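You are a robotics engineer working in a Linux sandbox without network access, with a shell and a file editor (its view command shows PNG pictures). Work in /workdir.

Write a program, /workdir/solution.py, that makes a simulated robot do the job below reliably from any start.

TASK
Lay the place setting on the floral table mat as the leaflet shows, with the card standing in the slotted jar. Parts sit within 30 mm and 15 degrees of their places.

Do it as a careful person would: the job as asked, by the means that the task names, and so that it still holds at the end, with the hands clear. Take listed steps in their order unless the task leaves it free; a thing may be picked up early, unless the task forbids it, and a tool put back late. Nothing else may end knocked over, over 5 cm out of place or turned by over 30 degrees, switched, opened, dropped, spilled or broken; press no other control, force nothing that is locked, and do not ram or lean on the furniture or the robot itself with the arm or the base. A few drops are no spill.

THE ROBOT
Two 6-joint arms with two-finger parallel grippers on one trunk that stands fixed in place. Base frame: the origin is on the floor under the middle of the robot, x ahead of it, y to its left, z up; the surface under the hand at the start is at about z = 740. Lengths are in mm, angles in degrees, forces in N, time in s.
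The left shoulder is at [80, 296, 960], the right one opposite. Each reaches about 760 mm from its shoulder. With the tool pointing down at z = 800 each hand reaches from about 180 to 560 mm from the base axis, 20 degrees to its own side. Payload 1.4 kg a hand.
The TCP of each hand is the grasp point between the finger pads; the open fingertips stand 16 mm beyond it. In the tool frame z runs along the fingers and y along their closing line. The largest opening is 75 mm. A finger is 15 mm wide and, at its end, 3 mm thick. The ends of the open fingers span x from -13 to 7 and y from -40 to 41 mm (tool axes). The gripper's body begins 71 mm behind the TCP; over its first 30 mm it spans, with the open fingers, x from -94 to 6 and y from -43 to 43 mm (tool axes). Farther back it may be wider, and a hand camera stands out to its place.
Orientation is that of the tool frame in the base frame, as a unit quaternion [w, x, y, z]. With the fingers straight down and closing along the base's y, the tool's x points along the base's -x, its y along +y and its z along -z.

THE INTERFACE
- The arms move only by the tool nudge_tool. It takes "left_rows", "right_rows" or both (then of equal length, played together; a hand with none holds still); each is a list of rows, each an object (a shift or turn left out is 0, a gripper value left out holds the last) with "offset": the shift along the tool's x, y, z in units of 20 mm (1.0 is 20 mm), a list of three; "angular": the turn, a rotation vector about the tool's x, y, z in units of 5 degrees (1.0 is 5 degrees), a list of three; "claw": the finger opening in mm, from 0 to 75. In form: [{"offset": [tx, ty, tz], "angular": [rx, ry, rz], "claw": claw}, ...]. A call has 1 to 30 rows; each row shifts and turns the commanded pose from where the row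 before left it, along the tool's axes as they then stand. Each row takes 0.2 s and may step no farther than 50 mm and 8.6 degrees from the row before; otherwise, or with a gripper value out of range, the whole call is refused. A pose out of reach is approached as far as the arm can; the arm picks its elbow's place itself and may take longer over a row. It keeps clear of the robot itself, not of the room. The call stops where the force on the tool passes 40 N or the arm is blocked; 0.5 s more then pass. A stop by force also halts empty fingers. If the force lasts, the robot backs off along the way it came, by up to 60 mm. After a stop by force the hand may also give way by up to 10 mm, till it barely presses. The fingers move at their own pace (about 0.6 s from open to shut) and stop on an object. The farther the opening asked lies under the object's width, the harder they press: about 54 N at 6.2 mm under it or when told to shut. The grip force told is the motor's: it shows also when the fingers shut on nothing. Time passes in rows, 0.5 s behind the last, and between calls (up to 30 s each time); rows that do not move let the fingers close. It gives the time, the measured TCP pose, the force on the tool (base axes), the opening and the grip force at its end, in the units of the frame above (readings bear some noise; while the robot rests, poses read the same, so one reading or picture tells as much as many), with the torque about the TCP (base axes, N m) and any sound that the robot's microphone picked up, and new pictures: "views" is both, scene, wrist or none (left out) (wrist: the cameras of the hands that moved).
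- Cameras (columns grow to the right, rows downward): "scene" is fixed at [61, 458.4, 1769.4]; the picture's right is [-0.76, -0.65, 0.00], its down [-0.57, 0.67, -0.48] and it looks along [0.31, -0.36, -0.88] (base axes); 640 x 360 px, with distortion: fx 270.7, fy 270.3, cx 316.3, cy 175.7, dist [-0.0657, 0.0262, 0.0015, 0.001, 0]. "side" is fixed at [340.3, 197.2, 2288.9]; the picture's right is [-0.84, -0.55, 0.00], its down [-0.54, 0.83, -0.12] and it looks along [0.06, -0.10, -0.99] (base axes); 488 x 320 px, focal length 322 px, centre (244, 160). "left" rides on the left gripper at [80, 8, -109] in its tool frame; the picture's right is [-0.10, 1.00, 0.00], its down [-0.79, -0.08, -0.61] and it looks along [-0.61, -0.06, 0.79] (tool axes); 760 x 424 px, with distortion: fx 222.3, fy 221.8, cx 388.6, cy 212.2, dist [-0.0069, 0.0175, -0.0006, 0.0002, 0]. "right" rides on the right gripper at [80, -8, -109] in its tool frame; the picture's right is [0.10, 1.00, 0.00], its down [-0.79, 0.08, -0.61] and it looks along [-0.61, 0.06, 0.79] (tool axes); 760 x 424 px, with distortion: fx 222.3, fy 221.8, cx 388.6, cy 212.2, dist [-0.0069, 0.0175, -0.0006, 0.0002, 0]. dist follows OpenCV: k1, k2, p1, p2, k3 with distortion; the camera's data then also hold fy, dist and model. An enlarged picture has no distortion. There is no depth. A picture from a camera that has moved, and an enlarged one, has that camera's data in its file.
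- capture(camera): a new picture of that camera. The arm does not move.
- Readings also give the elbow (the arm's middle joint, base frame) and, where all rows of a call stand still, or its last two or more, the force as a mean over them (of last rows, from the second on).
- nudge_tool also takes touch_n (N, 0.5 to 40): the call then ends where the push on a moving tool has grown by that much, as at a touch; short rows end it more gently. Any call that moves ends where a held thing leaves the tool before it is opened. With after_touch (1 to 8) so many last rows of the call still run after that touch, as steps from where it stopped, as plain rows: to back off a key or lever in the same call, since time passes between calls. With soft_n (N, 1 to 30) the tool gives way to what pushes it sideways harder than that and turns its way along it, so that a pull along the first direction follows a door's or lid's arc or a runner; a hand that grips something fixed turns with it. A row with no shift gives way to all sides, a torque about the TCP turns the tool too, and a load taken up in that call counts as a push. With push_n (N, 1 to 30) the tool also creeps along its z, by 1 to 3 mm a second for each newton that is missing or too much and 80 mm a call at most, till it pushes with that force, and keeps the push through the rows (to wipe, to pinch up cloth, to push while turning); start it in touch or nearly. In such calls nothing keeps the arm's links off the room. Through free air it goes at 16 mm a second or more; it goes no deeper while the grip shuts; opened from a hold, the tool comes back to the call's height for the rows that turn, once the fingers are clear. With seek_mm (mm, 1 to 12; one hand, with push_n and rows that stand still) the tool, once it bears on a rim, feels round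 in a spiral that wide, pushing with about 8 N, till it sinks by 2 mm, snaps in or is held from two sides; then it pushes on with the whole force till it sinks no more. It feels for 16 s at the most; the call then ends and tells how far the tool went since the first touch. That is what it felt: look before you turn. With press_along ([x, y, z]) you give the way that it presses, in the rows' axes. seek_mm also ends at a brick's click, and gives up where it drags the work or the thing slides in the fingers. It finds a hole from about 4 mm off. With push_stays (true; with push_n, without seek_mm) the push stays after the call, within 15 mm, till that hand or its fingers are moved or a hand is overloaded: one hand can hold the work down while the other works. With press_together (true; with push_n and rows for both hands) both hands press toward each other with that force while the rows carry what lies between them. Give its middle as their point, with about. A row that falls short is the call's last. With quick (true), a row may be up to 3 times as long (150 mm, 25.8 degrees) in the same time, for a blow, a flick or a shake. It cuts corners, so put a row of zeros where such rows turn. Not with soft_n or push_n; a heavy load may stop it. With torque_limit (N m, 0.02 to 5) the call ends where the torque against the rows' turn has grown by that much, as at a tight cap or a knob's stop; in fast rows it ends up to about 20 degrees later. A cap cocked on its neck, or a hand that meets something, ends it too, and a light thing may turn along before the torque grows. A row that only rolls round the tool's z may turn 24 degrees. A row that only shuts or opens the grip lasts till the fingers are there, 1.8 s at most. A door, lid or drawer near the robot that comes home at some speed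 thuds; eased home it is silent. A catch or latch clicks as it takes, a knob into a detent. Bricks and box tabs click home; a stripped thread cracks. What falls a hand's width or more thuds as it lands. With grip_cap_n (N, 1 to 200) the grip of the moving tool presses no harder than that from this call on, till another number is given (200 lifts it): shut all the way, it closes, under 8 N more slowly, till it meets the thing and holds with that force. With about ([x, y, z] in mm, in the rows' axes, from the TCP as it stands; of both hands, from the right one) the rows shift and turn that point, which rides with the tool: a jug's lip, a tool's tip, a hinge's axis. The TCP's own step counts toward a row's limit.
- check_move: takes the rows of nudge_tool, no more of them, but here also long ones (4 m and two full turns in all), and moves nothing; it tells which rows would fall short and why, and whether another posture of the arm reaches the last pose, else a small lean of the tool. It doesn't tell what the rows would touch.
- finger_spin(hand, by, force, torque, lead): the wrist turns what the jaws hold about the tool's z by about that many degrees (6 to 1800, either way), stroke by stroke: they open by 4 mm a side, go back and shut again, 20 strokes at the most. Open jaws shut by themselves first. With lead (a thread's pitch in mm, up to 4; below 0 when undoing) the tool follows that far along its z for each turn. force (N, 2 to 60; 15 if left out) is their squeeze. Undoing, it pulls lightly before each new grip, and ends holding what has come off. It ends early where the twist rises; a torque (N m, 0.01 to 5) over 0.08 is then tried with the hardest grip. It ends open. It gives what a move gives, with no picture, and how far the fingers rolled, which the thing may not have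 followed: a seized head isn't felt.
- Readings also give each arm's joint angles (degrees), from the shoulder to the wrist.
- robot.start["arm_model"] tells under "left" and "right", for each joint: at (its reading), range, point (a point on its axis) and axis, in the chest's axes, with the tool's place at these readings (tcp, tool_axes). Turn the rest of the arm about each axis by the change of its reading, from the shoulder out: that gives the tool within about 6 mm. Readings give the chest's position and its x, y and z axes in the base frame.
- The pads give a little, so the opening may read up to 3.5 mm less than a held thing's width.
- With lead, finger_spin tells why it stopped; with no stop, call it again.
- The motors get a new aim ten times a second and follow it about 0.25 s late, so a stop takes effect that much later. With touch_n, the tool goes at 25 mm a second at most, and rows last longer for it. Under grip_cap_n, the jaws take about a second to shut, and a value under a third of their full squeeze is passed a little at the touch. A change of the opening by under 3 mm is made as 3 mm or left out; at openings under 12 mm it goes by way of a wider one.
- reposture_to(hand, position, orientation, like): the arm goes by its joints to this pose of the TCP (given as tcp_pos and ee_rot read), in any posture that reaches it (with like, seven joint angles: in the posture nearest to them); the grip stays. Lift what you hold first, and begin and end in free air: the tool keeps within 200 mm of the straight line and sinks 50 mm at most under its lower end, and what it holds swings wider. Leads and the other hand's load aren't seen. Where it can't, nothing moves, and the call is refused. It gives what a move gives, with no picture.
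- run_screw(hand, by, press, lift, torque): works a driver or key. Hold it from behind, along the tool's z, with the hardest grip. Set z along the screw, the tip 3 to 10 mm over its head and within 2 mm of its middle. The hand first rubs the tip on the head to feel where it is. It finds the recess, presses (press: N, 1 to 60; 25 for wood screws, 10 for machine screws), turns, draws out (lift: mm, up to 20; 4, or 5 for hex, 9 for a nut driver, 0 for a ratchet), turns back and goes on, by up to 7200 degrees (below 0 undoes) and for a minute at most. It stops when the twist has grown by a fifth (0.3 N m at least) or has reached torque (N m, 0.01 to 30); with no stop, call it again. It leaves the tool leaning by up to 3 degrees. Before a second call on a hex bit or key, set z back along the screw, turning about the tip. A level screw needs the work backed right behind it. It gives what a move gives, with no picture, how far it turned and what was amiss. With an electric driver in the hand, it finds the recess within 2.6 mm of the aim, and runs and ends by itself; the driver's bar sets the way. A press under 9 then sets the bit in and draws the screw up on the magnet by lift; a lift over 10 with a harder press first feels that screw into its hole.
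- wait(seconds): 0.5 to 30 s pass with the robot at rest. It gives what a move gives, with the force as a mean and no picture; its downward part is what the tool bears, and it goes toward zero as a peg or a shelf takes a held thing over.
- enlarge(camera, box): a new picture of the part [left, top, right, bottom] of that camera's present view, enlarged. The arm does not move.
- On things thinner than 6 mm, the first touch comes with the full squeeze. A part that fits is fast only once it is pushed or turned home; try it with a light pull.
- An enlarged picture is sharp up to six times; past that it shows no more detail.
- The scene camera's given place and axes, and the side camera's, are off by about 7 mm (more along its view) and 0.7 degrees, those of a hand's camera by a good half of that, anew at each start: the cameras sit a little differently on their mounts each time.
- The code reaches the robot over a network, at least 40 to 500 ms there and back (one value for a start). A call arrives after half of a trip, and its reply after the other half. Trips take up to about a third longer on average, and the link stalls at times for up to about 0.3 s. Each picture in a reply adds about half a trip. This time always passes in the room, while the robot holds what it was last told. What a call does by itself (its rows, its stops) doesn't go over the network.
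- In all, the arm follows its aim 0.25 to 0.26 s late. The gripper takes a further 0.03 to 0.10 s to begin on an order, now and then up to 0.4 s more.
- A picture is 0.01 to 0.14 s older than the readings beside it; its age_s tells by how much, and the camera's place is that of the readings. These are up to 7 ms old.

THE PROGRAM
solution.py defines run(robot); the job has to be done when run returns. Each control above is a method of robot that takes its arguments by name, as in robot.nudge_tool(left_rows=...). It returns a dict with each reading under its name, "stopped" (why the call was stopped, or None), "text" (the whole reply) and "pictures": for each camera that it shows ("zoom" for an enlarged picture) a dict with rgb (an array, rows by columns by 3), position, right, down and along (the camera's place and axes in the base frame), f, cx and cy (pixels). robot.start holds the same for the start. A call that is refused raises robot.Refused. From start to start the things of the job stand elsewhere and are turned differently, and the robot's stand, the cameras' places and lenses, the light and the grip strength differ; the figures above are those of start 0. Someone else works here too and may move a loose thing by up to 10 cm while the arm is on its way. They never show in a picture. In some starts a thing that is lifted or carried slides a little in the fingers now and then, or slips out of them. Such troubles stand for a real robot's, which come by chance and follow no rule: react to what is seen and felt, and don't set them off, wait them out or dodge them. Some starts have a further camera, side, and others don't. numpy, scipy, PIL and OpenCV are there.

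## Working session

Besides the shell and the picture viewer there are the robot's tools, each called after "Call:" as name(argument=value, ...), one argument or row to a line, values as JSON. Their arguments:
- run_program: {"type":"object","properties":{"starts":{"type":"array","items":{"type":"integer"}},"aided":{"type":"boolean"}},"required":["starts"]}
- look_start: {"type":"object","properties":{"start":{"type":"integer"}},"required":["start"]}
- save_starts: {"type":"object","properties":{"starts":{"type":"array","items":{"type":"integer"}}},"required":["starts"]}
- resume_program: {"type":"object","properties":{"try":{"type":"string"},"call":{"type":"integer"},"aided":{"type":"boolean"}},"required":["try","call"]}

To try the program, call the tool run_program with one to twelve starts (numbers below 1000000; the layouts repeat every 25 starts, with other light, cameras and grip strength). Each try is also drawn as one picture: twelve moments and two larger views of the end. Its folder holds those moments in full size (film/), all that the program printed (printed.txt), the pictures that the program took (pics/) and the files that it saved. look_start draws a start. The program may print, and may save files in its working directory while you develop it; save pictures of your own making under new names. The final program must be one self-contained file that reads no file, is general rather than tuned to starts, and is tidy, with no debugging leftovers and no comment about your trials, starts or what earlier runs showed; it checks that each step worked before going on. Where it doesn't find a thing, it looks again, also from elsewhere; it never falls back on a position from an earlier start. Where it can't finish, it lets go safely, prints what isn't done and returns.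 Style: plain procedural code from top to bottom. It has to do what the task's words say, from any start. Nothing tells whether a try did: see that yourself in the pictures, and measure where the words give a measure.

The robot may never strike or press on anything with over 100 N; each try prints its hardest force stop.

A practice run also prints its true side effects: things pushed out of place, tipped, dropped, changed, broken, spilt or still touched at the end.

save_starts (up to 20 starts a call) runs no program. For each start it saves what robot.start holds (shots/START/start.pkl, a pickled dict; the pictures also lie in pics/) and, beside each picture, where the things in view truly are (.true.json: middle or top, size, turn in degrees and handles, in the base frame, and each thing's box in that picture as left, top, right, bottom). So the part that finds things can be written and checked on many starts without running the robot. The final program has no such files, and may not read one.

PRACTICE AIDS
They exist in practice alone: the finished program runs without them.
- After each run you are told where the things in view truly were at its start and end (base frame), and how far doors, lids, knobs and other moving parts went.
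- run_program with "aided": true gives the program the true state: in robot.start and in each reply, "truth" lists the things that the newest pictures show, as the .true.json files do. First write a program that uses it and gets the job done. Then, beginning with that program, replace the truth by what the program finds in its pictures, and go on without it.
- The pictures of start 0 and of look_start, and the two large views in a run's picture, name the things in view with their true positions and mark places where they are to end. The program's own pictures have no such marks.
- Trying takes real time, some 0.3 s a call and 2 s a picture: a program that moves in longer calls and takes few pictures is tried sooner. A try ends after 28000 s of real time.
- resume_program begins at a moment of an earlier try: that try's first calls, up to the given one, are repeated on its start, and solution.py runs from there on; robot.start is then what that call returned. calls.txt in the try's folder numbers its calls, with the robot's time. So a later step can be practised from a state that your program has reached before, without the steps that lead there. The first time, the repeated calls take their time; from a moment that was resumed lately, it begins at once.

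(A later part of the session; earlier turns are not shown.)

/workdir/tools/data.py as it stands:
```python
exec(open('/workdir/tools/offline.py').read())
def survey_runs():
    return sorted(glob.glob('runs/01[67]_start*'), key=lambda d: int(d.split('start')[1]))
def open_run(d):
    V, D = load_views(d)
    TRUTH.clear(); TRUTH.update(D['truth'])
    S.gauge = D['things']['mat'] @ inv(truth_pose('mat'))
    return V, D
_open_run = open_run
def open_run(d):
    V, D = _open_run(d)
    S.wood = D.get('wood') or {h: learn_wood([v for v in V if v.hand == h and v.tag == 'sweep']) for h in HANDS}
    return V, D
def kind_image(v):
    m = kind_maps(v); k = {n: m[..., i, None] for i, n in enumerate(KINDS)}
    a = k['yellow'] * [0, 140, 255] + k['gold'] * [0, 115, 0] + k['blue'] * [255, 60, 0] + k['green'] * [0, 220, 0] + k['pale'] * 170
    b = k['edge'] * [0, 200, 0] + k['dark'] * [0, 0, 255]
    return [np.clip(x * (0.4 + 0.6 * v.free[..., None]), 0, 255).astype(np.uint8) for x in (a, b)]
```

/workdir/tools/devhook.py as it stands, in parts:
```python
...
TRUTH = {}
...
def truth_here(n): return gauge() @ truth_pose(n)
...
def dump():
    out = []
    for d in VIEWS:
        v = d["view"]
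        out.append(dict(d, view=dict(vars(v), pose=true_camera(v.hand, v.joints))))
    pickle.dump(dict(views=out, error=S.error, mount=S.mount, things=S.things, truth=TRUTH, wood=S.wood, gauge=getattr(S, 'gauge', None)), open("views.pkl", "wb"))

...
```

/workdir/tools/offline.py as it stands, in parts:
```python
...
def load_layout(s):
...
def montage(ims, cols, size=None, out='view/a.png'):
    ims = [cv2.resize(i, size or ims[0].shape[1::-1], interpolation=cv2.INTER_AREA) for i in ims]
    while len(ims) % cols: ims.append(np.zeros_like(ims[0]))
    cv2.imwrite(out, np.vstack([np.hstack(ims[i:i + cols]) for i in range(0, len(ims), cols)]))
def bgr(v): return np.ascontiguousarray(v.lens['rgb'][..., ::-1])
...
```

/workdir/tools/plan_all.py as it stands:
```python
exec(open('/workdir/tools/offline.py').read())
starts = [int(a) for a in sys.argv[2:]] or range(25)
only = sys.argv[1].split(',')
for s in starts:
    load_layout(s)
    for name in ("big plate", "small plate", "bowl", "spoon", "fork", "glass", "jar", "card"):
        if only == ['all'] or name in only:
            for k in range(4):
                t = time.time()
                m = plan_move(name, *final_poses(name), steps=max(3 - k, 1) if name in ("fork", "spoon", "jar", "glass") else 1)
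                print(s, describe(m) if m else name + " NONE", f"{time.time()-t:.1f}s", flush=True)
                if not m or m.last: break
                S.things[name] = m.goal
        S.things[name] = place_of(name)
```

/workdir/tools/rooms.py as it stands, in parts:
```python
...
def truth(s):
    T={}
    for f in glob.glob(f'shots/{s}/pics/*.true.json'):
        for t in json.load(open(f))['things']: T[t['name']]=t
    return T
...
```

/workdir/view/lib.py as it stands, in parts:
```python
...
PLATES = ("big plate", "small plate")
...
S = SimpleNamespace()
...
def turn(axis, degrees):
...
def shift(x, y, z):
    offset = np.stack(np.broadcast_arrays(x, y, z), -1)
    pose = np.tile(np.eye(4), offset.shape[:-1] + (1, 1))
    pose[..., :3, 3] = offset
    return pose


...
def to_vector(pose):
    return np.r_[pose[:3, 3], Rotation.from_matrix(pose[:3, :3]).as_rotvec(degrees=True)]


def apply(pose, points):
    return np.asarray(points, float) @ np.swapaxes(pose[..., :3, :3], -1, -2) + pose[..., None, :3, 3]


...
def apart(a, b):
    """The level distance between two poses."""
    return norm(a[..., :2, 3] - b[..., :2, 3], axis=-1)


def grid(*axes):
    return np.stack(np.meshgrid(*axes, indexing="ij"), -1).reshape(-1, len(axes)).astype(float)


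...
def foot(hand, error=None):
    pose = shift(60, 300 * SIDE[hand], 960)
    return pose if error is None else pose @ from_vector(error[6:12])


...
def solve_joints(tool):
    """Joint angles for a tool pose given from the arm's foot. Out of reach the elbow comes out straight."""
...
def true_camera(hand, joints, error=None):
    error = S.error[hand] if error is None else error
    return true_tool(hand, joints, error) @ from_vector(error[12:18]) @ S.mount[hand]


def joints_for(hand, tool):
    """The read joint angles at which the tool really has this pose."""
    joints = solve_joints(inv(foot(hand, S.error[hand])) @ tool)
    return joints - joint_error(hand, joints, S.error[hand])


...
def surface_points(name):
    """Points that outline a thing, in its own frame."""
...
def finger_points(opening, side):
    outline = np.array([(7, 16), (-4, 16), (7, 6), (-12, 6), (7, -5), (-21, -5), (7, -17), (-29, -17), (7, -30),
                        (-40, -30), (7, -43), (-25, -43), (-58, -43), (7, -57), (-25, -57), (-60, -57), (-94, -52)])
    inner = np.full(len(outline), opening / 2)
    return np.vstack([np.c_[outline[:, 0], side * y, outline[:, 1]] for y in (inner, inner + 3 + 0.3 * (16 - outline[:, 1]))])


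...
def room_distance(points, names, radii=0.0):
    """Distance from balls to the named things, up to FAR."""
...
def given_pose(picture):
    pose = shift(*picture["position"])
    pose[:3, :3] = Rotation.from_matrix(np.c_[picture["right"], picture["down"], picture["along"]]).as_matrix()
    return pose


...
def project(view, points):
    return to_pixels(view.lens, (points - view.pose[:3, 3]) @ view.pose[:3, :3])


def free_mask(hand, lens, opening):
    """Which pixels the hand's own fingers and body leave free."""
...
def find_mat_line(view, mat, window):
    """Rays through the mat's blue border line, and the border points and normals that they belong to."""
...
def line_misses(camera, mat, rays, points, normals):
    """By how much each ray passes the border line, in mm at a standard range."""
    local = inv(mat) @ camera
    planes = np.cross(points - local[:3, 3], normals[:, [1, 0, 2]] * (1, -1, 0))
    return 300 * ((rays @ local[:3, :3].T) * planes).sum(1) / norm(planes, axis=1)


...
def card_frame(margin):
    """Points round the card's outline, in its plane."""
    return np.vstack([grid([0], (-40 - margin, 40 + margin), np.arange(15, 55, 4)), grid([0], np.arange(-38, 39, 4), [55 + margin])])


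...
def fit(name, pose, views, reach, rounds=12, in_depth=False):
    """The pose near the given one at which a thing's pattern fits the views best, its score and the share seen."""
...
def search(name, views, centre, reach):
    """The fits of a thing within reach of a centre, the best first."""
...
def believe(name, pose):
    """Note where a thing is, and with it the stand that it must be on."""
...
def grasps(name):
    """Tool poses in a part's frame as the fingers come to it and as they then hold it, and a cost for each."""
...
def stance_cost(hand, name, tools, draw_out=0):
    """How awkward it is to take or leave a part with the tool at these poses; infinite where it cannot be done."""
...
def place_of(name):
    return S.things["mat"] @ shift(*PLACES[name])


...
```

View /workdir/view/a.png

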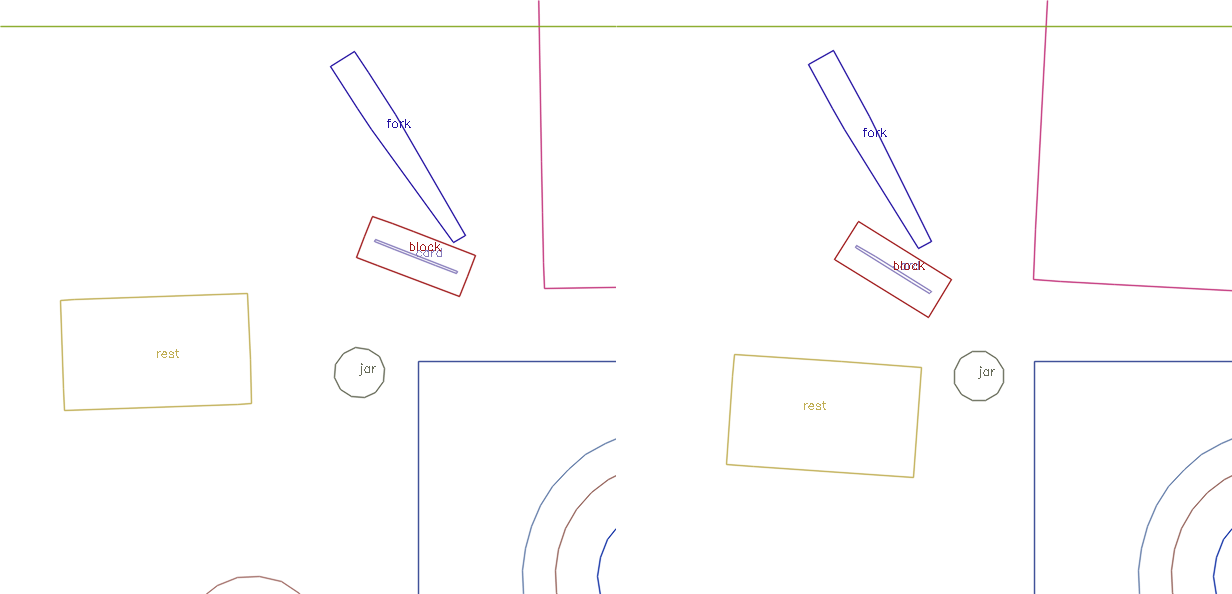

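```bash
cd /workdir; python3 - <<'E'
import json
for t in json.load(open('shots/1/pics/000_scene.true.json'))['things']:
    if 'card' in t['name'] or 'riser' in t['name'] or 'rest' in t['name']: print(t)
E
cat > /tmp/a.py <<'E'
exec(open('/workdir/tools/offline.py').read())
for s in (1,22):
    load_layout(s)
    for n in ("big plate","small plate","bowl","spoon"): S.things[n]=place_of(n)
    rows = grid((0,180), (-88,-70,-58,-46,-34,-22,-10,2), [0], [6.5], (-36,-30,-24,-18,-9,0,9,18,24,30,36), np.arange(-60, 61, 10), [0], (-60,-45,-30,-15,0,15,30,45,60), [0])
    rows[:, 1] *= np.cos(np.radians(rows[:, 0]))
    azimuth, x, y, z, lean, tilt, flip, twist, skew = rows.T
    point = turn(2, azimuth) @ shift(x, y, z)
    fingers = turn(0, lean) @ turn(1, 180 + tilt) @ turn(2, flip)
    tips = np.vstack([finger_points(13, side)[[0, 1, 17, 18]] for side in (-1, 1)])
    lowest = apply(point @ fingers, tips)[..., 2].min(-1)
    fingers = fingers @ shift(0, 0, (0.5 - lowest) / fingers[:, 2, 2])
    come=point@turn(2,twist)@fingers
    c=stance_cost('left','fork',S.things['fork']@come)
    ok=np.flatnonzero(np.isfinite(c))
    print(s,len(ok))
    k=c+np.abs(twist)+lean**2/30
    for i in ok[np.argsort(k[ok])][:10]: print(rows[i][[0,1,4,5,7]],c[i].round(),joints_for('left',S.things['fork']@come[i]).round())
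E
python3 /tmp/a.py
```

```text
{'name': 'green-edged card', 'centre': [687.0, 182.0, 774.0], 'size': [80.0, 1.0, 55.0], 'yaw': -111.0, 'tilt': 0, 'foot_top_z': [747.0, 802.0], 'box': [400, 131, 415, 148]}
{'name': 'cutlery rest', 'centre': [600.0, 418.0, 749.0], 'size': [170.0, 100.0, 18.0], 'yaw': -88.0, 'tilt': 0, 'foot_top_z': [740.0, 758.0], 'box': [384, 81, 413, 116]}
{'name': 'plate riser', 'centre': [289.0, -454.0, 755.0], 'size': [110.0, 110.0, 30.0], 'yaw': -111.0, 'tilt': 0, 'foot_top_z': [740.0, 770.0]}
{'name': 'card block', 'centre': [687.0, 182.0, 750.0], 'size': [100.0, 40.0, 20.0], 'yaw': -111.0, 'tilt': 0, 'foot_top_z': [740.0, 760.0], 'box': [394, 133, 417, 155]}
1 0
22 7
[  0. -46.  24. -40. -45.] 27.0 [ -4.  83.  31.  21. -10.  25.]
[  0. -58.  30. -40. -45.] 22.0 [ -6.  76.  47.  11. -16.  28.]
[  0. -46.  30. -40. -45.] 24.0 [ -5.  80.  38.  15. -15.  28.]
[  0. -46.  36. -40. -45.] 21.0 [ -7.  79.  43.   9. -20.  32.]
[  0. -58.  36. -40. -45.] 22.0 [ -8.  76.  50.   6. -21.  31.]
[  0. -34.  36. -40. -45.] 24.0 [ -6.  84.  32.  15. -20.  32.]
[  0. -46.  36. -30. -60.] 30.0 [ -6.  85.  29.  23. -15.  41.]
```

```bash
cd /workdir; grep -h "card .* mis[1-9]" -A4 <(grep -hv '^#' runs/01[89]*/log.txt) | cut -c1-200 | head -20; cat > /tmp/a.py <<'E'
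exec(open('/workdir/tools/offline.py').read())
for s in (1,22):
    load_layout(s)
    for n in ("big plate","small plate","bowl","spoon"): S.things[n]=place_of(n)
    full=dict(S.things)
    o=grasps('fork')
    for dx,dy in ((0,-100),(0,-70),(0,-45),(0,30),(0,45),(0,70),(0,100),(0,130),(-45,0),(-32,32),(-32,-32)):
        S.things=dict(full)
        for n in ('card','block'): S.things[n]=full[n]@shift(dx,dy,0)
        c=stance_cost('left','fork',S.things['fork']@o.come)+o.cost
        i=c.argmin()
        print(s,dx,dy,np.isfinite(c).sum(),c.min().round(), o.hold[i][:3,3], o.hold[i][:3,2], to_vector(inv(o.hold[i])@o.come[i])[3:], room_distance(apply(S.things['block'],surface_points('block')),['leaflet','jar','fork']).min().round())
E
python3 /tmp/a.py; python3 tools/plan_all.py card 1 4 6 17 19 22 23 24
```

```text
plan_move @293 card        l c  81 last q[-5 77 38 29 26 85]->[-12  47  75  57  30  78] mis43 at[  0. -14.  52.] out0 (35s)
glance @297 card 0.46 seen1.0 moved[-2.  0.] [728 223 747 -17] err[ 8 -7  0] yaw-4 (0s)
take @301 card True width 0.4 (0s)
slot_card @310 False (0s)
search @320 card v2 0.35 seen1.0 [741 228 747  -3] err[16 -1 14] yaw-1 tilt90 next[0.22] (2s)
--
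plan_move @377 card        l c  85 last q[-3 82 31 22 56 77]->[-17  50  81  18  57  58] mis33 at[  0. -28.  52.] out0 (26s)
glance @380 card none (0s)
take @383 card True width 0.4 (0s)
slot_card @396 True (1s)
search @403 card v2 NONE (1s)
1 0 -100 12 35.0 [-70.8   5.8  19.5] [ 0.7 -0.3 -0.7] [-0.  0. -0.] 0.0
1 0 -70 5 51.0 [-70.8   5.8  19.5] [ 0.7 -0.3 -0.7] [-0.  0. -0.] 0.0
1 0 -45 1 92.0 [-26.9   5.3  18.3] [ 0.8 -0.2 -0.6] [10.9  6.1  8.3] 8.0
1 0 30 0 inf [-98.9   5.3  18.3] [ 0.8 -0.2 -0.6] [21.7 12.2 16.7] 7.0
1 0 45 5 85.0 [-98.9   5.3  18.3] [ 0.8 -0.2 -0.6] [-10.9  -6.1  -8.3] 16.0
1 0 70 15 29.0 [-94.    4.1  19.2] [ 0.7 -0.2 -0.7] [ 0.  0. -0.] 31.0
1 0 100 19 23.0 [-73.7   3.7  18. ] [ 0.8 -0.2 -0.6] [-0.  0. -0.] 40.0
1 0 130 20 23.0 [-73.7   3.7  18. ] [ 0.8 -0.2 -0.6] [-0.  0. -0.] 40.0
1 -45 0 2 101.0 [-74.9   5.3  18.3] [ 0.8 -0.2 -0.6] [-10.9  -6.1  -8.3] 29.0
1 -32 32 5 83.0 [-94.    4.1  19.2] [ 0.7 -0.2 -0.7] [ 9.5  4.6 10.6] 37.0
1 -32 -32 1 118.0 [-70.8   5.8  19.5] [ 0.7 -0.3 -0.7] [18.3 12.2 20.4] 36.0
22 0 -100 20 45.0 [-91.2   6.1  20.2] [ 0.5 -0.3 -0.8] [ 0. -0.  0.] -1.0
22 0 -70 11 45.0 [-91.2   6.1  20.2] [ 0.5 -0.3 -0.8] [ 0. -0.  0.] -2.0
22 0 -45 7 53.0 [-46.8   5.8  19.5] [ 0.7 -0.3 -0.7] [-0.  0. -0.] 8.0
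22 0 30 3 108.0 [-73.7   3.7  18. ] [ 0.8 -0.2 -0.6] [-22.6  -9.3 -17.4] 12.0
22 0 45 3 107.0 [-73.7   3.7  18. ] [ 0.8 -0.2 -0.6] [-22.6  -9.3 -17.4] 10.0
22 0 70 33 57.0 [-90.6   4.4  19.9] [ 0.5 -0.3 -0.8] [ 0. -0.  0.] 22.0
22 0 100 43 45.0 [-91.2   6.1  20.2] [ 0.5 -0.3 -0.8] [ 0. -0.  0.] 36.0
22 0 130 45 45.0 [-91.2   6.1  20.2] [ 0.5 -0.3 -0.8] [ 0. -0.  0.] 40.0
22 -45 0 34 53.0 [-46.8   5.8  19.5] [ 0.7 -0.3 -0.7] [-0.  0. -0.] 40.0
22 -32 32 29 59.0 [-72.    1.7  17.1] [ 0.8 -0.1 -0.6] [-11.8  -2.3  -9. ] 40.0
22 -32 -32 21 66.0 [-72.    1.7  17.1] [ 0.8 -0.1 -0.6] [-11.8  -2.3  -9. ] 14.0
1 card        l c  64 last q[-7 70 44 35 30 89]->[-16  55  60  56  29  72] mis33 at[ 0.  0. 52.] 0.5s
4 card        l c   3 last q[-9 57 62 61 15 87]->[-28  52  63  57  14  61] mis0 at[ 0.  0. 52.] 1.6s
6 card        l c  52 last q[  8  70  40  50   1 -87]->[ -5  42  84  55   0 -95] mis20 at[ 0.  0. 52.] 1.0s
17 card        l c  68 last q[  0  70  51  20   8 -80]->[ -11   43   82   56    0 -101] mis40 at[ 0.  0. 52.] 0.5s
19 card        l c  52 last q[   2   66   49   46   -3 -100]->[ -11   43   82   56    0 -101] mis25 at[ 0.  0. 52.] 0.9s
22 card        l c  71 last q[  8  72  41  40  12 -68]->[ -16   59   52   69    0 -106] mis33 at[ 0.  0. 52.] 0.5s
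23 card        l c  75 last q[-5 76 39 27 33 93]->[-21  59  52  57  28  66] mis40 at[ 0.  0. 52.] 1.4s
24 card        l c  50 last q[ 2 72 49 15 46 36]->[-7 54 73 41 60 76] mis15 at[ 0.  0. 52.] 1.0s
```

```bash
cd /workdir; grep -v '^#' runs/020_start43/log.txt | grep card | cut -c1-170; ls runs/020_start43 runs/020_start43/film | head -30; cat > /tmp/a.py <<'E'
exec(open('/workdir/tools/data.py').read())
V,D=open_run('runs/020_start43')
last=None
for v in V:
    t=v.truth.get('card')
    k=t and (t['centre'],t['yaw'],t['tilt'])
    if k!=last: print(v.call,v.tag,k); last=k
sel=[v for v in V if 238<v.call<=271 and v.tag=='card']
montage([bgr(v) for v in sel],2,(500,279))
E
python3 /tmp/a.py
```

```text
search @59 card v10 0.28 seen0.7 [373 469 747  69] err[-203  261    0] yaw74 next[0.38] (2s)
search @242 card v2 NONE (1s)
search @248 card v3 0.27 seen1.0 [531 303 747 -92] err[-42  98   0] yaw-83 tilt2 next[0.26] (2s)
search @265 card v8 0.58 seen1.0 [574 206 747  -9] err[2 1 0] yaw-0 tilt2 next[0.37] (3s)
search @270 card v2 0.43 seen1.0 [571 206 747  -9] err[-1  1  0] yaw-1 tilt2 next[] (2s)
plan_move @270 card        l c   6 last q[-11  63  50  65  13  89]->[-30  51  65  53  12  60] mis0 at[ 0.  0. 52.] out0 (2s)
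glance @276 card 0.33 seen1.0 moved[-1. -5.] [571 201 747  -8] err[-2 -4  0] yaw0 tilt2 (0s)
take @279 card True width 0.5 (0s)
slot_card @289 True (0s)
search @295 card v2 0.58 seen1.0 [496  56 776   1] err[ 0 -1  2] yaw0 tilt1 next[] (0s)
lay @296 card DONE off [ 6. -6.  1.  1.] (20s)
search @307 card v2 0.67 seen1.0 [493  59 777   0] err[-3  2  2] yaw-0 tilt1 next[] (0s)
runs/020_start43:
calib.json
calls.txt
film
film.png
log.txt
pics
printed.txt
solution.py
views.pkl

runs/020_start43/film:
00_0s.png
01_40s.png
02_68s.png
03_94s.png
04_134s.png
05_180s.png
06_247s.png
07_316s.png
08_398s.png
09_496s.png
10_617s.png
11_751s.png
40 sweep ([571.0, 217.0, 774.0], -94.0, 0)
235 jar ([567.0, 214.0, 774.0], -98.0, 2)
282 glance jar ([465.0, 66.0, 826.0], -90.0, 1)
293 card ([492.0, 65.0, 802.0], -89.0, 1)
```

View /workdir/view/a.png

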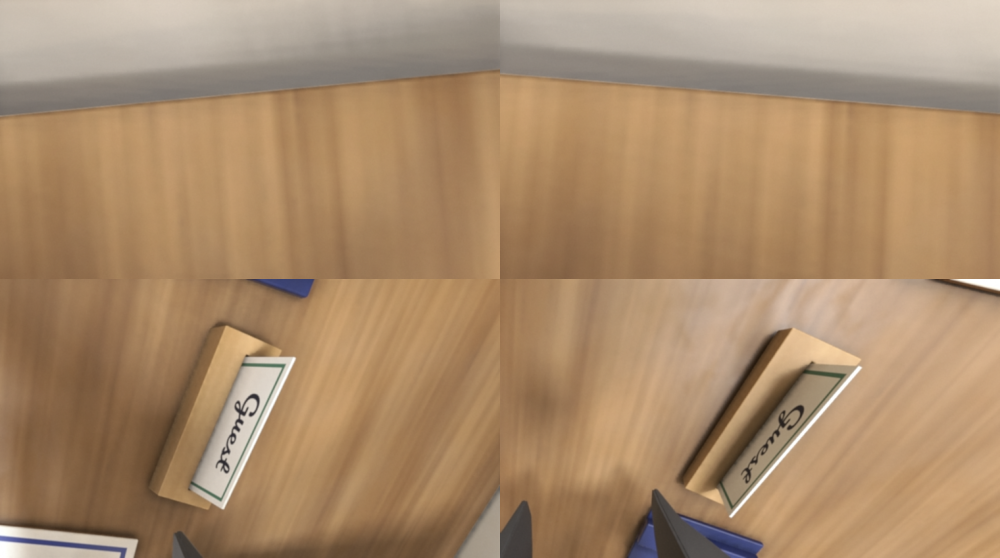

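```bash
cd /workdir; cat > /tmp/a.py <<'E'
exec(open('/workdir/tools/data.py').read())
runs=survey_runs()+sorted(glob.glob('runs/020*'))
for d in runs:
    V,D=open_run(d)
    sw=[v for v in V if v.tag=='sweep'][:10]
    TRUTH.update(sw[-1].truth)
    S.things={k:sw[0].things[k] for k in sw[0].things}
    out=[]
    for n in ("leaflet", *PLATES, "bowl", "glass", "rest", "jar", "card"):
        if n not in TRUTH: continue
        T=truth_here(n)
        if n!='leaflet':
            r=search(n,sw,S.things['table'][:2,3],900)
            good=[x.score for x in r if apart(x.pose,T)<15]; bad=[x.score for x in r if apart(x.pose,T)>40]
            out.append(f"{n[:5]} {max(good or [0]):.2f}/{max(bad or [0]):.2f}")
        believe(n,T)
    print(d[5:], ' '.join(out), 'cardtruth %.2f'%fit('card',truth_here('card'),sw,2).score, flush=True)
E
python3 /tmp/a.py
```

```text
017_start0 big p 0.83/0.00 small 0.58/0.00 bowl 0.69/0.00 glass 0.57/0.00 rest 0.74/0.00 jar 0.67/0.37 card 0.51/0.19 cardtruth 0.51
016_start1 big p 0.88/0.00 small 0.72/0.00 bowl 0.71/0.00 glass 0.61/0.00 rest 0.69/0.00 jar 0.80/0.51 card 0.45/0.28 cardtruth 0.45
017_start2 big p 0.91/0.00 small 0.54/0.16 bowl 0.85/0.00 glass 0.69/0.00 rest 0.75/0.51 jar 0.64/0.00 card 0.43/0.29 cardtruth 0.43
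017_start3 big p 0.94/0.00 small 0.49/0.00 bowl 0.76/0.00 glass 0.60/0.00 rest 0.80/0.00 jar 0.78/0.26 card 0.48/0.28 cardtruth 0.47
017_start4 big p 0.87/0.00 small 0.72/0.16 bowl 0.76/0.00 glass 0.67/0.00 rest 0.72/0.00 jar 0.56/0.42 card 0.53/0.27 cardtruth 0.52
017_start6 big p 0.71/0.00 small 0.71/0.00 bowl 0.78/0.00 glass 0.74/0.00 rest 0.70/0.00 jar 0.70/0.47 card 0.57/0.24 cardtruth 0.57
017_start7 big p 0.83/0.00 small 0.66/0.00 bowl 0.78/0.00 glass 0.62/0.00 rest 0.69/0.00 jar 0.65/0.31 card 0.53/0.29 cardtruth 0.52
017_start8 big p 0.82/0.00 small 0.68/0.00 bowl 0.83/0.00 glass 0.76/0.00 rest 0.75/0.52 jar 0.72/0.00 card 0.57/0.40 cardtruth 0.56
017_start9 big p 0.81/0.00 small 0.63/0.00 bowl 0.82/0.00 glass 0.66/0.00 rest 0.69/0.00 jar 0.81/0.00 card 0.57/0.40 cardtruth 0.57
017_start10 big p 0.91/0.00 small 0.71/0.17 bowl 0.79/0.00 glass 0.72/0.00 rest 0.82/0.33 jar 0.65/0.49 card 0.55/0.26 cardtruth 0.54
017_start11 big p 0.83/0.00 small 0.61/0.00 bowl 0.81/0.00 glass 0.69/0.00 rest 0.74/0.00 jar 0.78/0.29 card 0.50/0.29 cardtruth 0.51
017_start12 big p 0.69/0.00 small 0.62/0.15 bowl 0.77/0.00 glass 0.77/0.00 rest 0.83/0.00 jar 0.67/0.33 card 0.54/0.36 cardtruth 0.54
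017_start13 big p 0.85/0.00 small 0.63/0.00 bowl 0.73/0.00 glass 0.67/0.00 rest 0.68/0.00 jar 0.75/0.47 card 0.55/0.17 cardtruth 0.54
016_start22 big p 0.81/0.00 small 0.61/0.00 bowl 0.76/0.00 glass 0.68/0.00 rest 0.61/0.00 jar 0.61/0.35 card 0.48/0.38 cardtruth 0.48
020_start27 big p 0.89/0.00 small 0.59/0.00 bowl 0.80/0.00 glass 0.77/0.00 rest 0.82/0.53 jar 0.70/0.00 card 0.64/0.37 cardtruth 0.62
020_start28 big p 0.82/0.00 small 0.62/0.00 bowl 0.82/0.00 glass 0.00/0.59 rest 0.77/0.00 jar 0.69/0.44 card 0.38/0.18 cardtruth 0.36
020_start29 big p 0.85/0.00 small 0.71/0.00 bowl 0.80/0.00 glass 0.66/0.00 rest 0.77/0.51 jar 0.74/0.00 card 0.45/0.21 cardtruth 0.45
020_start39 big p 0.91/0.00 small 0.70/0.00 bowl 0.81/0.00 glass 0.66/0.00 rest 0.80/0.35 jar 0.72/0.37 card 0.62/0.29 cardtruth 0.60
020_start40 big p 0.82/0.00 small 0.63/0.19 bowl 0.77/0.00 glass 0.64/0.00 rest 0.81/0.36 jar 0.74/0.41 card 0.62/0.26 cardtruth 0.61
020_start41 big p 0.67/0.00 small 0.60/0.22 bowl 0.80/0.00 glass 0.64/0.00 rest 0.69/0.00 jar 0.00/0.39 card 0.35/0.39 cardtruth 0.33
020_start43 big p 0.94/0.00 small 0.49/0.00 bowl 0.70/0.00 glass 0.59/0.00 rest 0.51/0.00 jar 0.61/0.23 card 0.00/0.30 cardtruth 0.32
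020_start44 big p 0.82/0.00 small 0.77/0.00 bowl 0.68/0.00 glass 0.50/0.00 rest 0.89/0.00 jar 0.66/0.27 card 0.48/0.00 cardtruth 0.48
```

```bash
cd /workdir; cat > /tmp/a.py <<'E'
exec(open('/workdir/tools/data.py').read())
ims=[]
for d in ('runs/020_start43','runs/020_start41','runs/020_start28','runs/017_start2'):
    V,D=open_run(d)
    sw=[v for v in V if v.tag=='sweep'][:10]
    TRUTH.update(sw[-1].truth)
    T=truth_here('card')
    for v in sw[5:]:
        c=project(v,apply(T,[(0,0,25)]))[0].astype(int)
        im=bgr(v).copy(); k=kind_image(v)
        def crop(im):
            im=cv2.copyMakeBorder(im,300,300,300,300,0); x,y=np.clip(c,-200,[900,600])+300
            return cv2.resize(im[y-45:y+45,x-45:x+45],None,fx=2.6,fy=2.6,interpolation=cv2.INTER_CUBIC)
        for p in project(v,apply(T,card_frame(0)))[::3]: cv2.circle(im,tuple(p.round().astype(int)),0,(0,0,255))
        ims.append(crop(im))
montage(ims,5)
E
python3 /tmp/a.py
```

```text
(no output)
```

View /workdir/view/a.png

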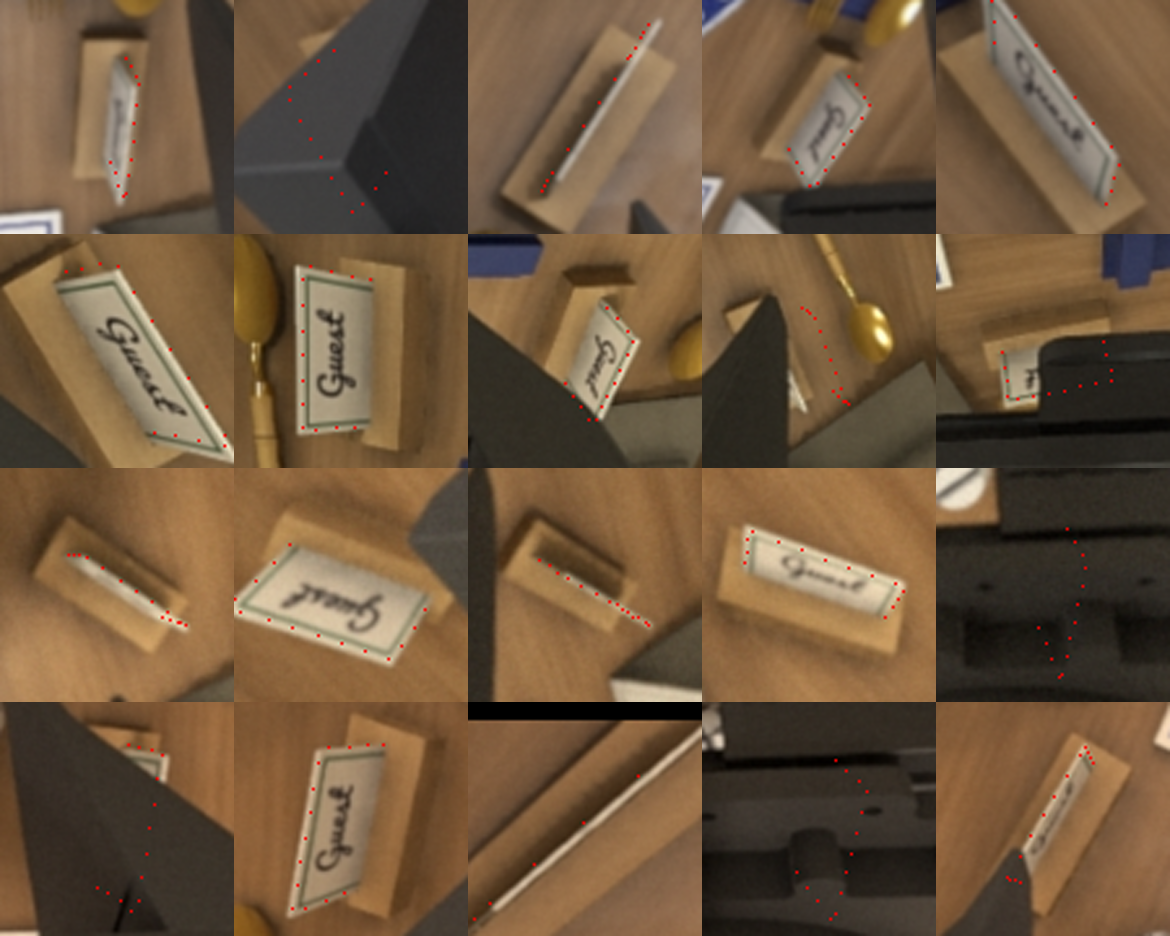

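```bash
cd /workdir; grep -h -A3 "^calibration" runs/020_start41/log.txt | head -1; grep -h "^calibration\|^gauge" runs/0{16,17,18,20}*/log.txt | cut -c1-150; grep -E '^#' runs/020_start41/log.txt | head -24 | cut -c1-170; ls runs/020_start41/pics | head -50 | tr '\n' ' '
```

```text
calibration 24.314258224 [0.33, 0.44, 0.4, 0.67, 0.13, 0.64, 0.29, 0.64, 0.18, 0.33, 0.34, 0.18, 0.23, 0.14, 0.2, 0.2]
calibration 21.151364691999998 [0.2, 0.33, 0.12, 0.13, 0.3, 0.17, 0.36, 0.32, 0.19, 0.38, 0.22, 0.17, 0.14, 0.12, 0.24, 0.2]
gauge [ 1.7 -0.7  0.   0.   0.   0.2]
calibration 22.753923641999997 [0.26, 0.66, 0.35, 0.33, 0.2, 0.5, 0.39, 0.35, 0.22, 0.2, 0.25, 0.1, 0.25, 0.16, 0.12, 0.33]
gauge [-14.5  -0.7   0.    0.    0.    0.2]
calibration 23.472914367999998 [0.16, 0.15, 0.2, 0.16, 0.24, 0.14, 0.19, 0.14, 0.19, 0.25, 0.21, 0.18, 0.33, 0.19, 0.11, 0.25]
gauge [ 2.7 -1.1  0.   0.   0.  -0.1]
calibration 23.999089222 [0.27, 0.18, 0.09, 0.08, 0.19, 0.09, 0.42, 0.18, 0.17, 0.19, 0.19, 0.12, 0.1, 0.32, 0.17, 0.12]
gauge [ 3.8 -0.   0.   0.   0.  -0.1]
calibration 24.567110542 [0.17, 0.31, 0.29, 0.24, 0.18, 0.3, 0.36, 0.2, 0.19, 0.29, 0.17, 0.2, 0.3, 0.26, 0.09, 0.14]
gauge [-7.7  3.9  0.   0.   0.   0.3]
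calibration 24.038633684999997 [0.18, 0.14, 0.14, 0.21, 0.12, 0.08, 0.24, 0.22, 0.17, 0.16, 0.41, 0.33, 0.09, 0.1, 0.2, 0.46]
gauge [ 1.6  1.   0.   0.   0.  -0.3]
calibration 24.155333206 [0.18, 0.15, 0.09, 0.12, 0.21, 0.15, 0.16, 0.13, 0.18, 0.1, 0.28, 0.36, 0.24, 0.25, 0.2, 0.42]
gauge [ 0.9 -0.5  0.   0.   0.   0.5]
calibration 23.399539407 [0.18, 0.19, 0.15, 0.28, 0.27, 0.33, 0.17, 0.05, 0.17, 0.13, 0.17, 0.15, 0.12, 0.07, 0.14, 0.17]
gauge [-5.1  0.1  0.   0.   0.  -0.2]
calibration 24.129010112 [0.09, 0.11, 0.11, 0.14, 0.25, 0.11, 0.29, 0.27, 0.25, 0.3, 0.15, 0.19, 0.15, 0.09, 0.3, 0.25]
gauge [-4.3 -0.   0.   0.   0.   0.2]
calibration 24.407424795 [0.11, 0.14, 0.09, 0.32, 0.2, 0.16, 0.26, 0.25, 0.14, 0.36, 0.13, 0.31, 0.34, 0.22, 0.32, 0.16]
gauge [15.5  2.7  0.   0.   0.   0.1]
calibration 24.882153118999998 [0.18, 0.18, 0.29, 0.18, 0.14, 0.25, 0.18, 0.19, 0.15, 0.27, 0.16, 0.25, 0.18, 0.3, 0.31, 0.3]
gauge [11.2  4.   0.   0.   0.  -0.1]
calibration 22.3809919 [0.13, 0.21, 0.1, 0.19, 0.2, 0.33, 0.16, 0.14, 0.43, 0.16, 0.39, 0.23, 0.36, 0.17, 0.34, 0.22]
gauge [12.9 -0.4  0.   0.   0.   0.2]
calibration 24.435408491 [0.18, 0.16, 0.14, 0.35, 0.16, 0.2, 0.33, 0.25, 0.21, 0.24, 0.2, 0.17, 0.18, 0.28, 0.13, 0.12]
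gauge [ 6.7 -0.1  0.   0.   0.   0.1]
calibration 24.454513886 [0.16, 0.26, 0.34, 0.16, 0.13, 0.2, 0.12, 0.22, 0.23, 0.18, 0.23, 0.26, 0.11, 0.29, 0.25, 0.12]
gauge [ 1.   0.1  0.   0.   0.  -0.1]
gauge [ 2.7 -1.1  0.   0.   0.  -0.1]
calibration 24.453372523 [0.32, 0.41, 0.18, 0.92, 0.17, 0.35, 0.32, 0.67, 0.25, 0.16, 0.15, 0.22, 0.15, 0.2, 0.12, 0.25]
gauge [10.3 -2.8  0.   0.   0.   0.1]
calibration 20.529935099 [0.17, 0.15, 0.37, 0.08, 0.18, 0.36, 0.22, 0.22, 0.07, 0.14, 0.17, 0.13, 0.31, 0.29, 0.45, 0.18]
gauge [-4.  -0.6  0.   0.   0.   0.4]
gauge [-4.8 -1.8  0.   0.   0.  -0.2]
calibration 24.258250658 [0.2, 0.25, 0.19, 0.15, 0.11, 0.17, 0.22, 0.23, 0.24, 0.18, 0.18, 0.33, 0.17, 0.23, 0.14, 0.13]
gauge [-5.6 -1.1  0.   0.   0.  -0.1]
calibration 23.393224762000003 [0.1, 0.24, 0.18, 0.16, 0.16, 0.26, 0.21, 0.2, 0.24, 0.17, 0.32, 0.13, 0.19, 0.1, 0.24, 0.15]
gauge [-3.9 -0.9  0.   0.   0.   0.3]
calibration 22.657521364 [0.15, 0.22, 0.11, 0.18, 0.15, 0.1, 0.28, 0.33, 0.2, 0.11, 0.21, 0.17, 0.16, 0.15, 0.19, 0.17]
gauge [14.6  1.2  0.   0.   0.   0.2]
calibration 22.499299607 [0.21, 0.14, 0.18, 0.16, 0.24, 0.19, 0.21, 0.19, 0.15, 0.27, 0.19, 0.39, 0.14, 0.13, 0.33, 0.16]
gauge [-1.6 -1.7  0.   0.   0.  -0. ]
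calibration 23.485705688 [0.13, 0.23, 0.2, 0.1, 0.12, 0.12, 0.22, 0.19, 0.26, 0.14, 0.21, 0.21, 0.2, 0.2, 0.21, 0.15]
gauge [10.9  1.7  0.   0.   0.   0.7]
calibration 24.314258224 [0.33, 0.44, 0.4, 0.67, 0.13, 0.64, 0.29, 0.64, 0.18, 0.33, 0.34, 0.18, 0.23, 0.14, 0.2, 0.2]
gauge [12.7  1.6  0.   0.   0.  -0.4]
calibration 26.063468659 [0.28, 0.13, 0.18, 0.1, 0.13, 0.13, 0.16, 0.21, 0.28, 0.41, 0.37, 0.71, 0.41, 0.75, 0.41, 0.46]
gauge [ 3.3 -3.7  0.   0.   0.  -0.5]
calibration 24.289541678 [0.15, 0.21, 0.16, 0.23, 0.15, 0.29, 0.2, 0.21, 0.38, 0.23, 0.32, 0.29, 0.27, 0.38, 0.37, 0.57]
gauge [12.9 -0.1  0.   0.   0.   0.3]
#1 t2 l n6 [ 261.1  395.7 1011.6] miss [2.3 2.6 1.3] q [ 25. -13. 108.  71.  -0.  -0.] F [1.3, -0.7, 0.1] op 75.0 0.1   
#2 t4 r n5 [ 258.7 -393.2 1012.8] miss [-0.1 -0.1  2.5] q [-25. -12. 108.  72.   0.   0.] F [2.0, -0.1, 0.9] op 75.0 0.0   
#3 t10 l n23 [ 322.2   39.4 1202. ] miss [ 1.3  1.1 -1.4] q [-58.   4.  60.  81. -16.  94.] F [-1.2, 2.6, -3.3] op 75.0 0.0   
#4 capture {'camera': 'left'}
#5 t19 l n27 [ 239.5    8.5 1169.4] miss [-1.7  0.9  0.9] q [-41.  -1.  73.  83.  20. -86.] F [0.8, -0.7, 0.8] op 75.0 0.1   
#6 capture {'camera': 'left'}
#7 t27 l n30 [ 235.5   -0.3 1044.2] miss [4.3 3.5 2.7] q [-77. -16. 123.  42. -24. 104.] F [0.3, 0.9, -1.6] op 75.0 0.0   
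#8 t28 l n1 [ 231.5   -3.4 1043.1] miss [0.4 0.4 1.7] q [-78. -17. 124.  40. -25. 110.] F [-0.2, -1.9, 1.0] op 75.0 0.0   
#9 capture {'camera': 'left'}
#10 t35 l n30 [263.9 131.5 992. ] miss [-66.3 -51.9 -54.2] q [-12. -10. 122.  62.  34. -51.] F [-1.1, -1.3, -1.1] op 75.0 0.1   
#11 t38 l n10 [ 330.3  183.6 1044.7] miss [ 0.1  0.3 -1.5] q [   9.   -8.  122.   69.   53. -103.] F [-1.4, -1.0, -1.0] op 75.0 0.1   
#12 capture {'camera': 'left'}
#13 t46 l n30 [ 353.2  336.4 1240.2] miss [  2.2  -8.1 -40.2] q [ 26. -19.  80.  75.  49.  82.] F [0.8, -2.3, -2.7] op 75.0 0.0   
#14 t47 l n3 [ 349.5  344.3 1279.4] miss [-1.5 -0.1 -1. ] q [ 27. -20.  76.  75.  48. 100.] F [-0.1, -1.5, -2.3] op 75.0 0.0   
#15 capture {'camera': 'left'}
#16 t54 l n30 [ 524.4  183.1 1155.5] miss [-0.3  0.8 -1.1] q [   6.   31.   53.   78.   56. -100.] F [-5.0, -2.8, -1.9] op 75.0 0.0   
#17 capture {'camera': 'left'}
#18 t58 l n10 [ 241.6    0.1 1089.4] miss [ 1.3 -0.1  3.3] q [ -44.  -24.  122.   39.   15. -106.] F [0.3, -0.3, 1.0] op 75.0 0.1   
#19 capture {'camera': 'left'}
#20 t63 l n17 [ 289.9  260.6 1052.5] miss [-0.7  0.3 -1.6] q [-13. -16. 102.  82.   6.  44.] F [-0.5, -0.3, -0.1] op 75.0 0.1   
#21 capture {'camera': 'left'}
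#22 t68 l n11 [ 282.9  404.  1011.5] miss [-0.7  0.8 -1.3] q [ 25. -12. 108.  72.  -0.  -0.] F [-0.2, -0.2, 0.0] op 75.0 0.1   
#23 t73 r n23 [ 283.7 -110.6 1237.5] miss [ 0.6  1.7 -3. ] q [ 61. -11.  70.  83.  24. -92.] F [0.8, 1.1, 1.8] op 75.0 0.0   
#24 capture {'camera': 'right'}
000_left.json 000_left.png 000_right.json 000_right.png 000_scene.json 000_scene.png 000_side.json 000_side.png 005_left.json 005_left.png 008_left.json 008_left.png 012_left.json 012_left.png 016_left.json 016_left.png 020_left.json 020_left.png 023_left.json 023_left.png 025_left.json 025_left.png 028_left.json 028_left.png 032_right.json 032_right.png 036_right.json 036_right.png 040_right.json 040_right.png 043_right.json 043_right.png 045_right.json 045_right.png 049_right.json 049_right.png 051_right.json 051_right.png 054_right.json 054_right.png 057_right.json 057_right.png 059_right.json 059_right.png 062_right.json 062_right.png 064_right.json 064_right.png 068_right.json 068_right.png 
```

```bash
cd /workdir; cat > tools/calviews.py <<'E'
exec(open('/workdir/tools/data.py').read())
def raw_views(d, limit=26):
    V,D=open_run(d); out=[]
    for f in sorted(glob.glob(d+'/pics/*.json')):
        b=os.path.basename(f)
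        if 'true' in b or b.startswith('000') or not ('left' in b or 'right' in b): continue
        hand='left' if 'left' in b else 'right'
        lens=json.load(open(f)); lens['rgb']=cv2.imread(f[:-5]+'.png')[...,::-1]
        joints = solve_joints(inv(foot(hand)) @ given_pose(lens) @ inv(S.mount[hand]))
        v=SimpleNamespace(hand=hand, lens=lens, rgb=lens["rgb"].astype(np.float32), joints=joints, pose=true_camera(hand, joints), free=free_mask(hand, lens, 75),file=b)
        v.line=find_mat_line(v,V[0].things['mat'],8); out.append(v)
        if len(out)>=limit: break
    S.things=dict(V[0].things)
    return out
E
cat > /tmp/a.py <<'E'
exec(open('/workdir/tools/calviews.py').read())
np.set_printoptions(precision=2)
data=[]
for d,hand in (('020_start41','left'),('020_start43','right'),('018_start23','left'),('016_start22','left'),('020_start44','right'),('020_start27','left'),('017_start7','left'),('017_start13','right')):
    try: W=[v for v in raw_views('runs/'+d) if v.hand==hand and len(v.line[0])>15]
    except Exception as e: print(d,repr(e)); continue
    m=S.things['mat']
    print(d,hand,S.error[hand][:6],[np.median(np.abs(line_misses(v.pose,m,*v.line))).round(2).item() for v in W])
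    data.append((d,hand,S.error[hand],S.mount[hand],m,[(v.joints,v.line) for v in W]))
pickle.dump(data,open('/tmp/cal.pkl','wb'))
E
python3 /tmp/a.py
```

```text
020_start41 left [-0.13  0.09  0.48 -6.71  0.61  0.82] [0.33, 0.45, 0.4, 0.7, 0.14, 0.64, 0.34, 0.64, 0.53, 1.51]
020_start43 right [ 0.47  1.13  0.09 -4.54  2.62  1.04] [0.3, 0.47, 0.37, 0.7, 0.41, 0.74, 0.44, 0.42, 1.52, 1.8]
018_start23 left [ 0.24  0.36 -0.02  2.41 -0.7  -1.64] [0.17, 0.15, 0.36, 0.09, 0.19, 0.36, 0.22, 0.22, 1.56, 1.15]
016_start22 left [-0.06  0.49 -0.02  5.79 -0.51  3.48] [0.28, 0.85, 0.34, 0.37, 0.2, 0.5, 0.38, 0.34, 1.2, 1.04, 2.93, 0.12]
020_start44 right [ 0.48 -0.21  0.16 -5.74  0.9   2.29] [0.37, 0.23, 0.32, 0.29, 0.28, 0.4, 0.38, 0.58, 0.8, 1.81, 1.79]
020_start27 left [0.02 0.15 0.19 0.66 0.51 0.92] [0.19, 0.26, 0.17, 0.15, 0.11, 0.17, 0.19, 0.23, 0.31, 0.29, 0.2, 0.18, 1.32]
017_start7 left [ 0.21  0.29  0.   -1.59  0.23 -0.52] [0.14, 0.22, 0.11, 0.19, 0.21, 0.33, 0.17, 0.14, 1.68, 0.77, 0.2, 1.2]
017_start13 right [-0.1   0.36  0.55 -0.14 -1.1   0.47] [0.17, 0.11, 0.28, 0.36, 0.23, 0.26, 0.21, 0.41, 0.88, 1.56, 0.65, 0.48]
```

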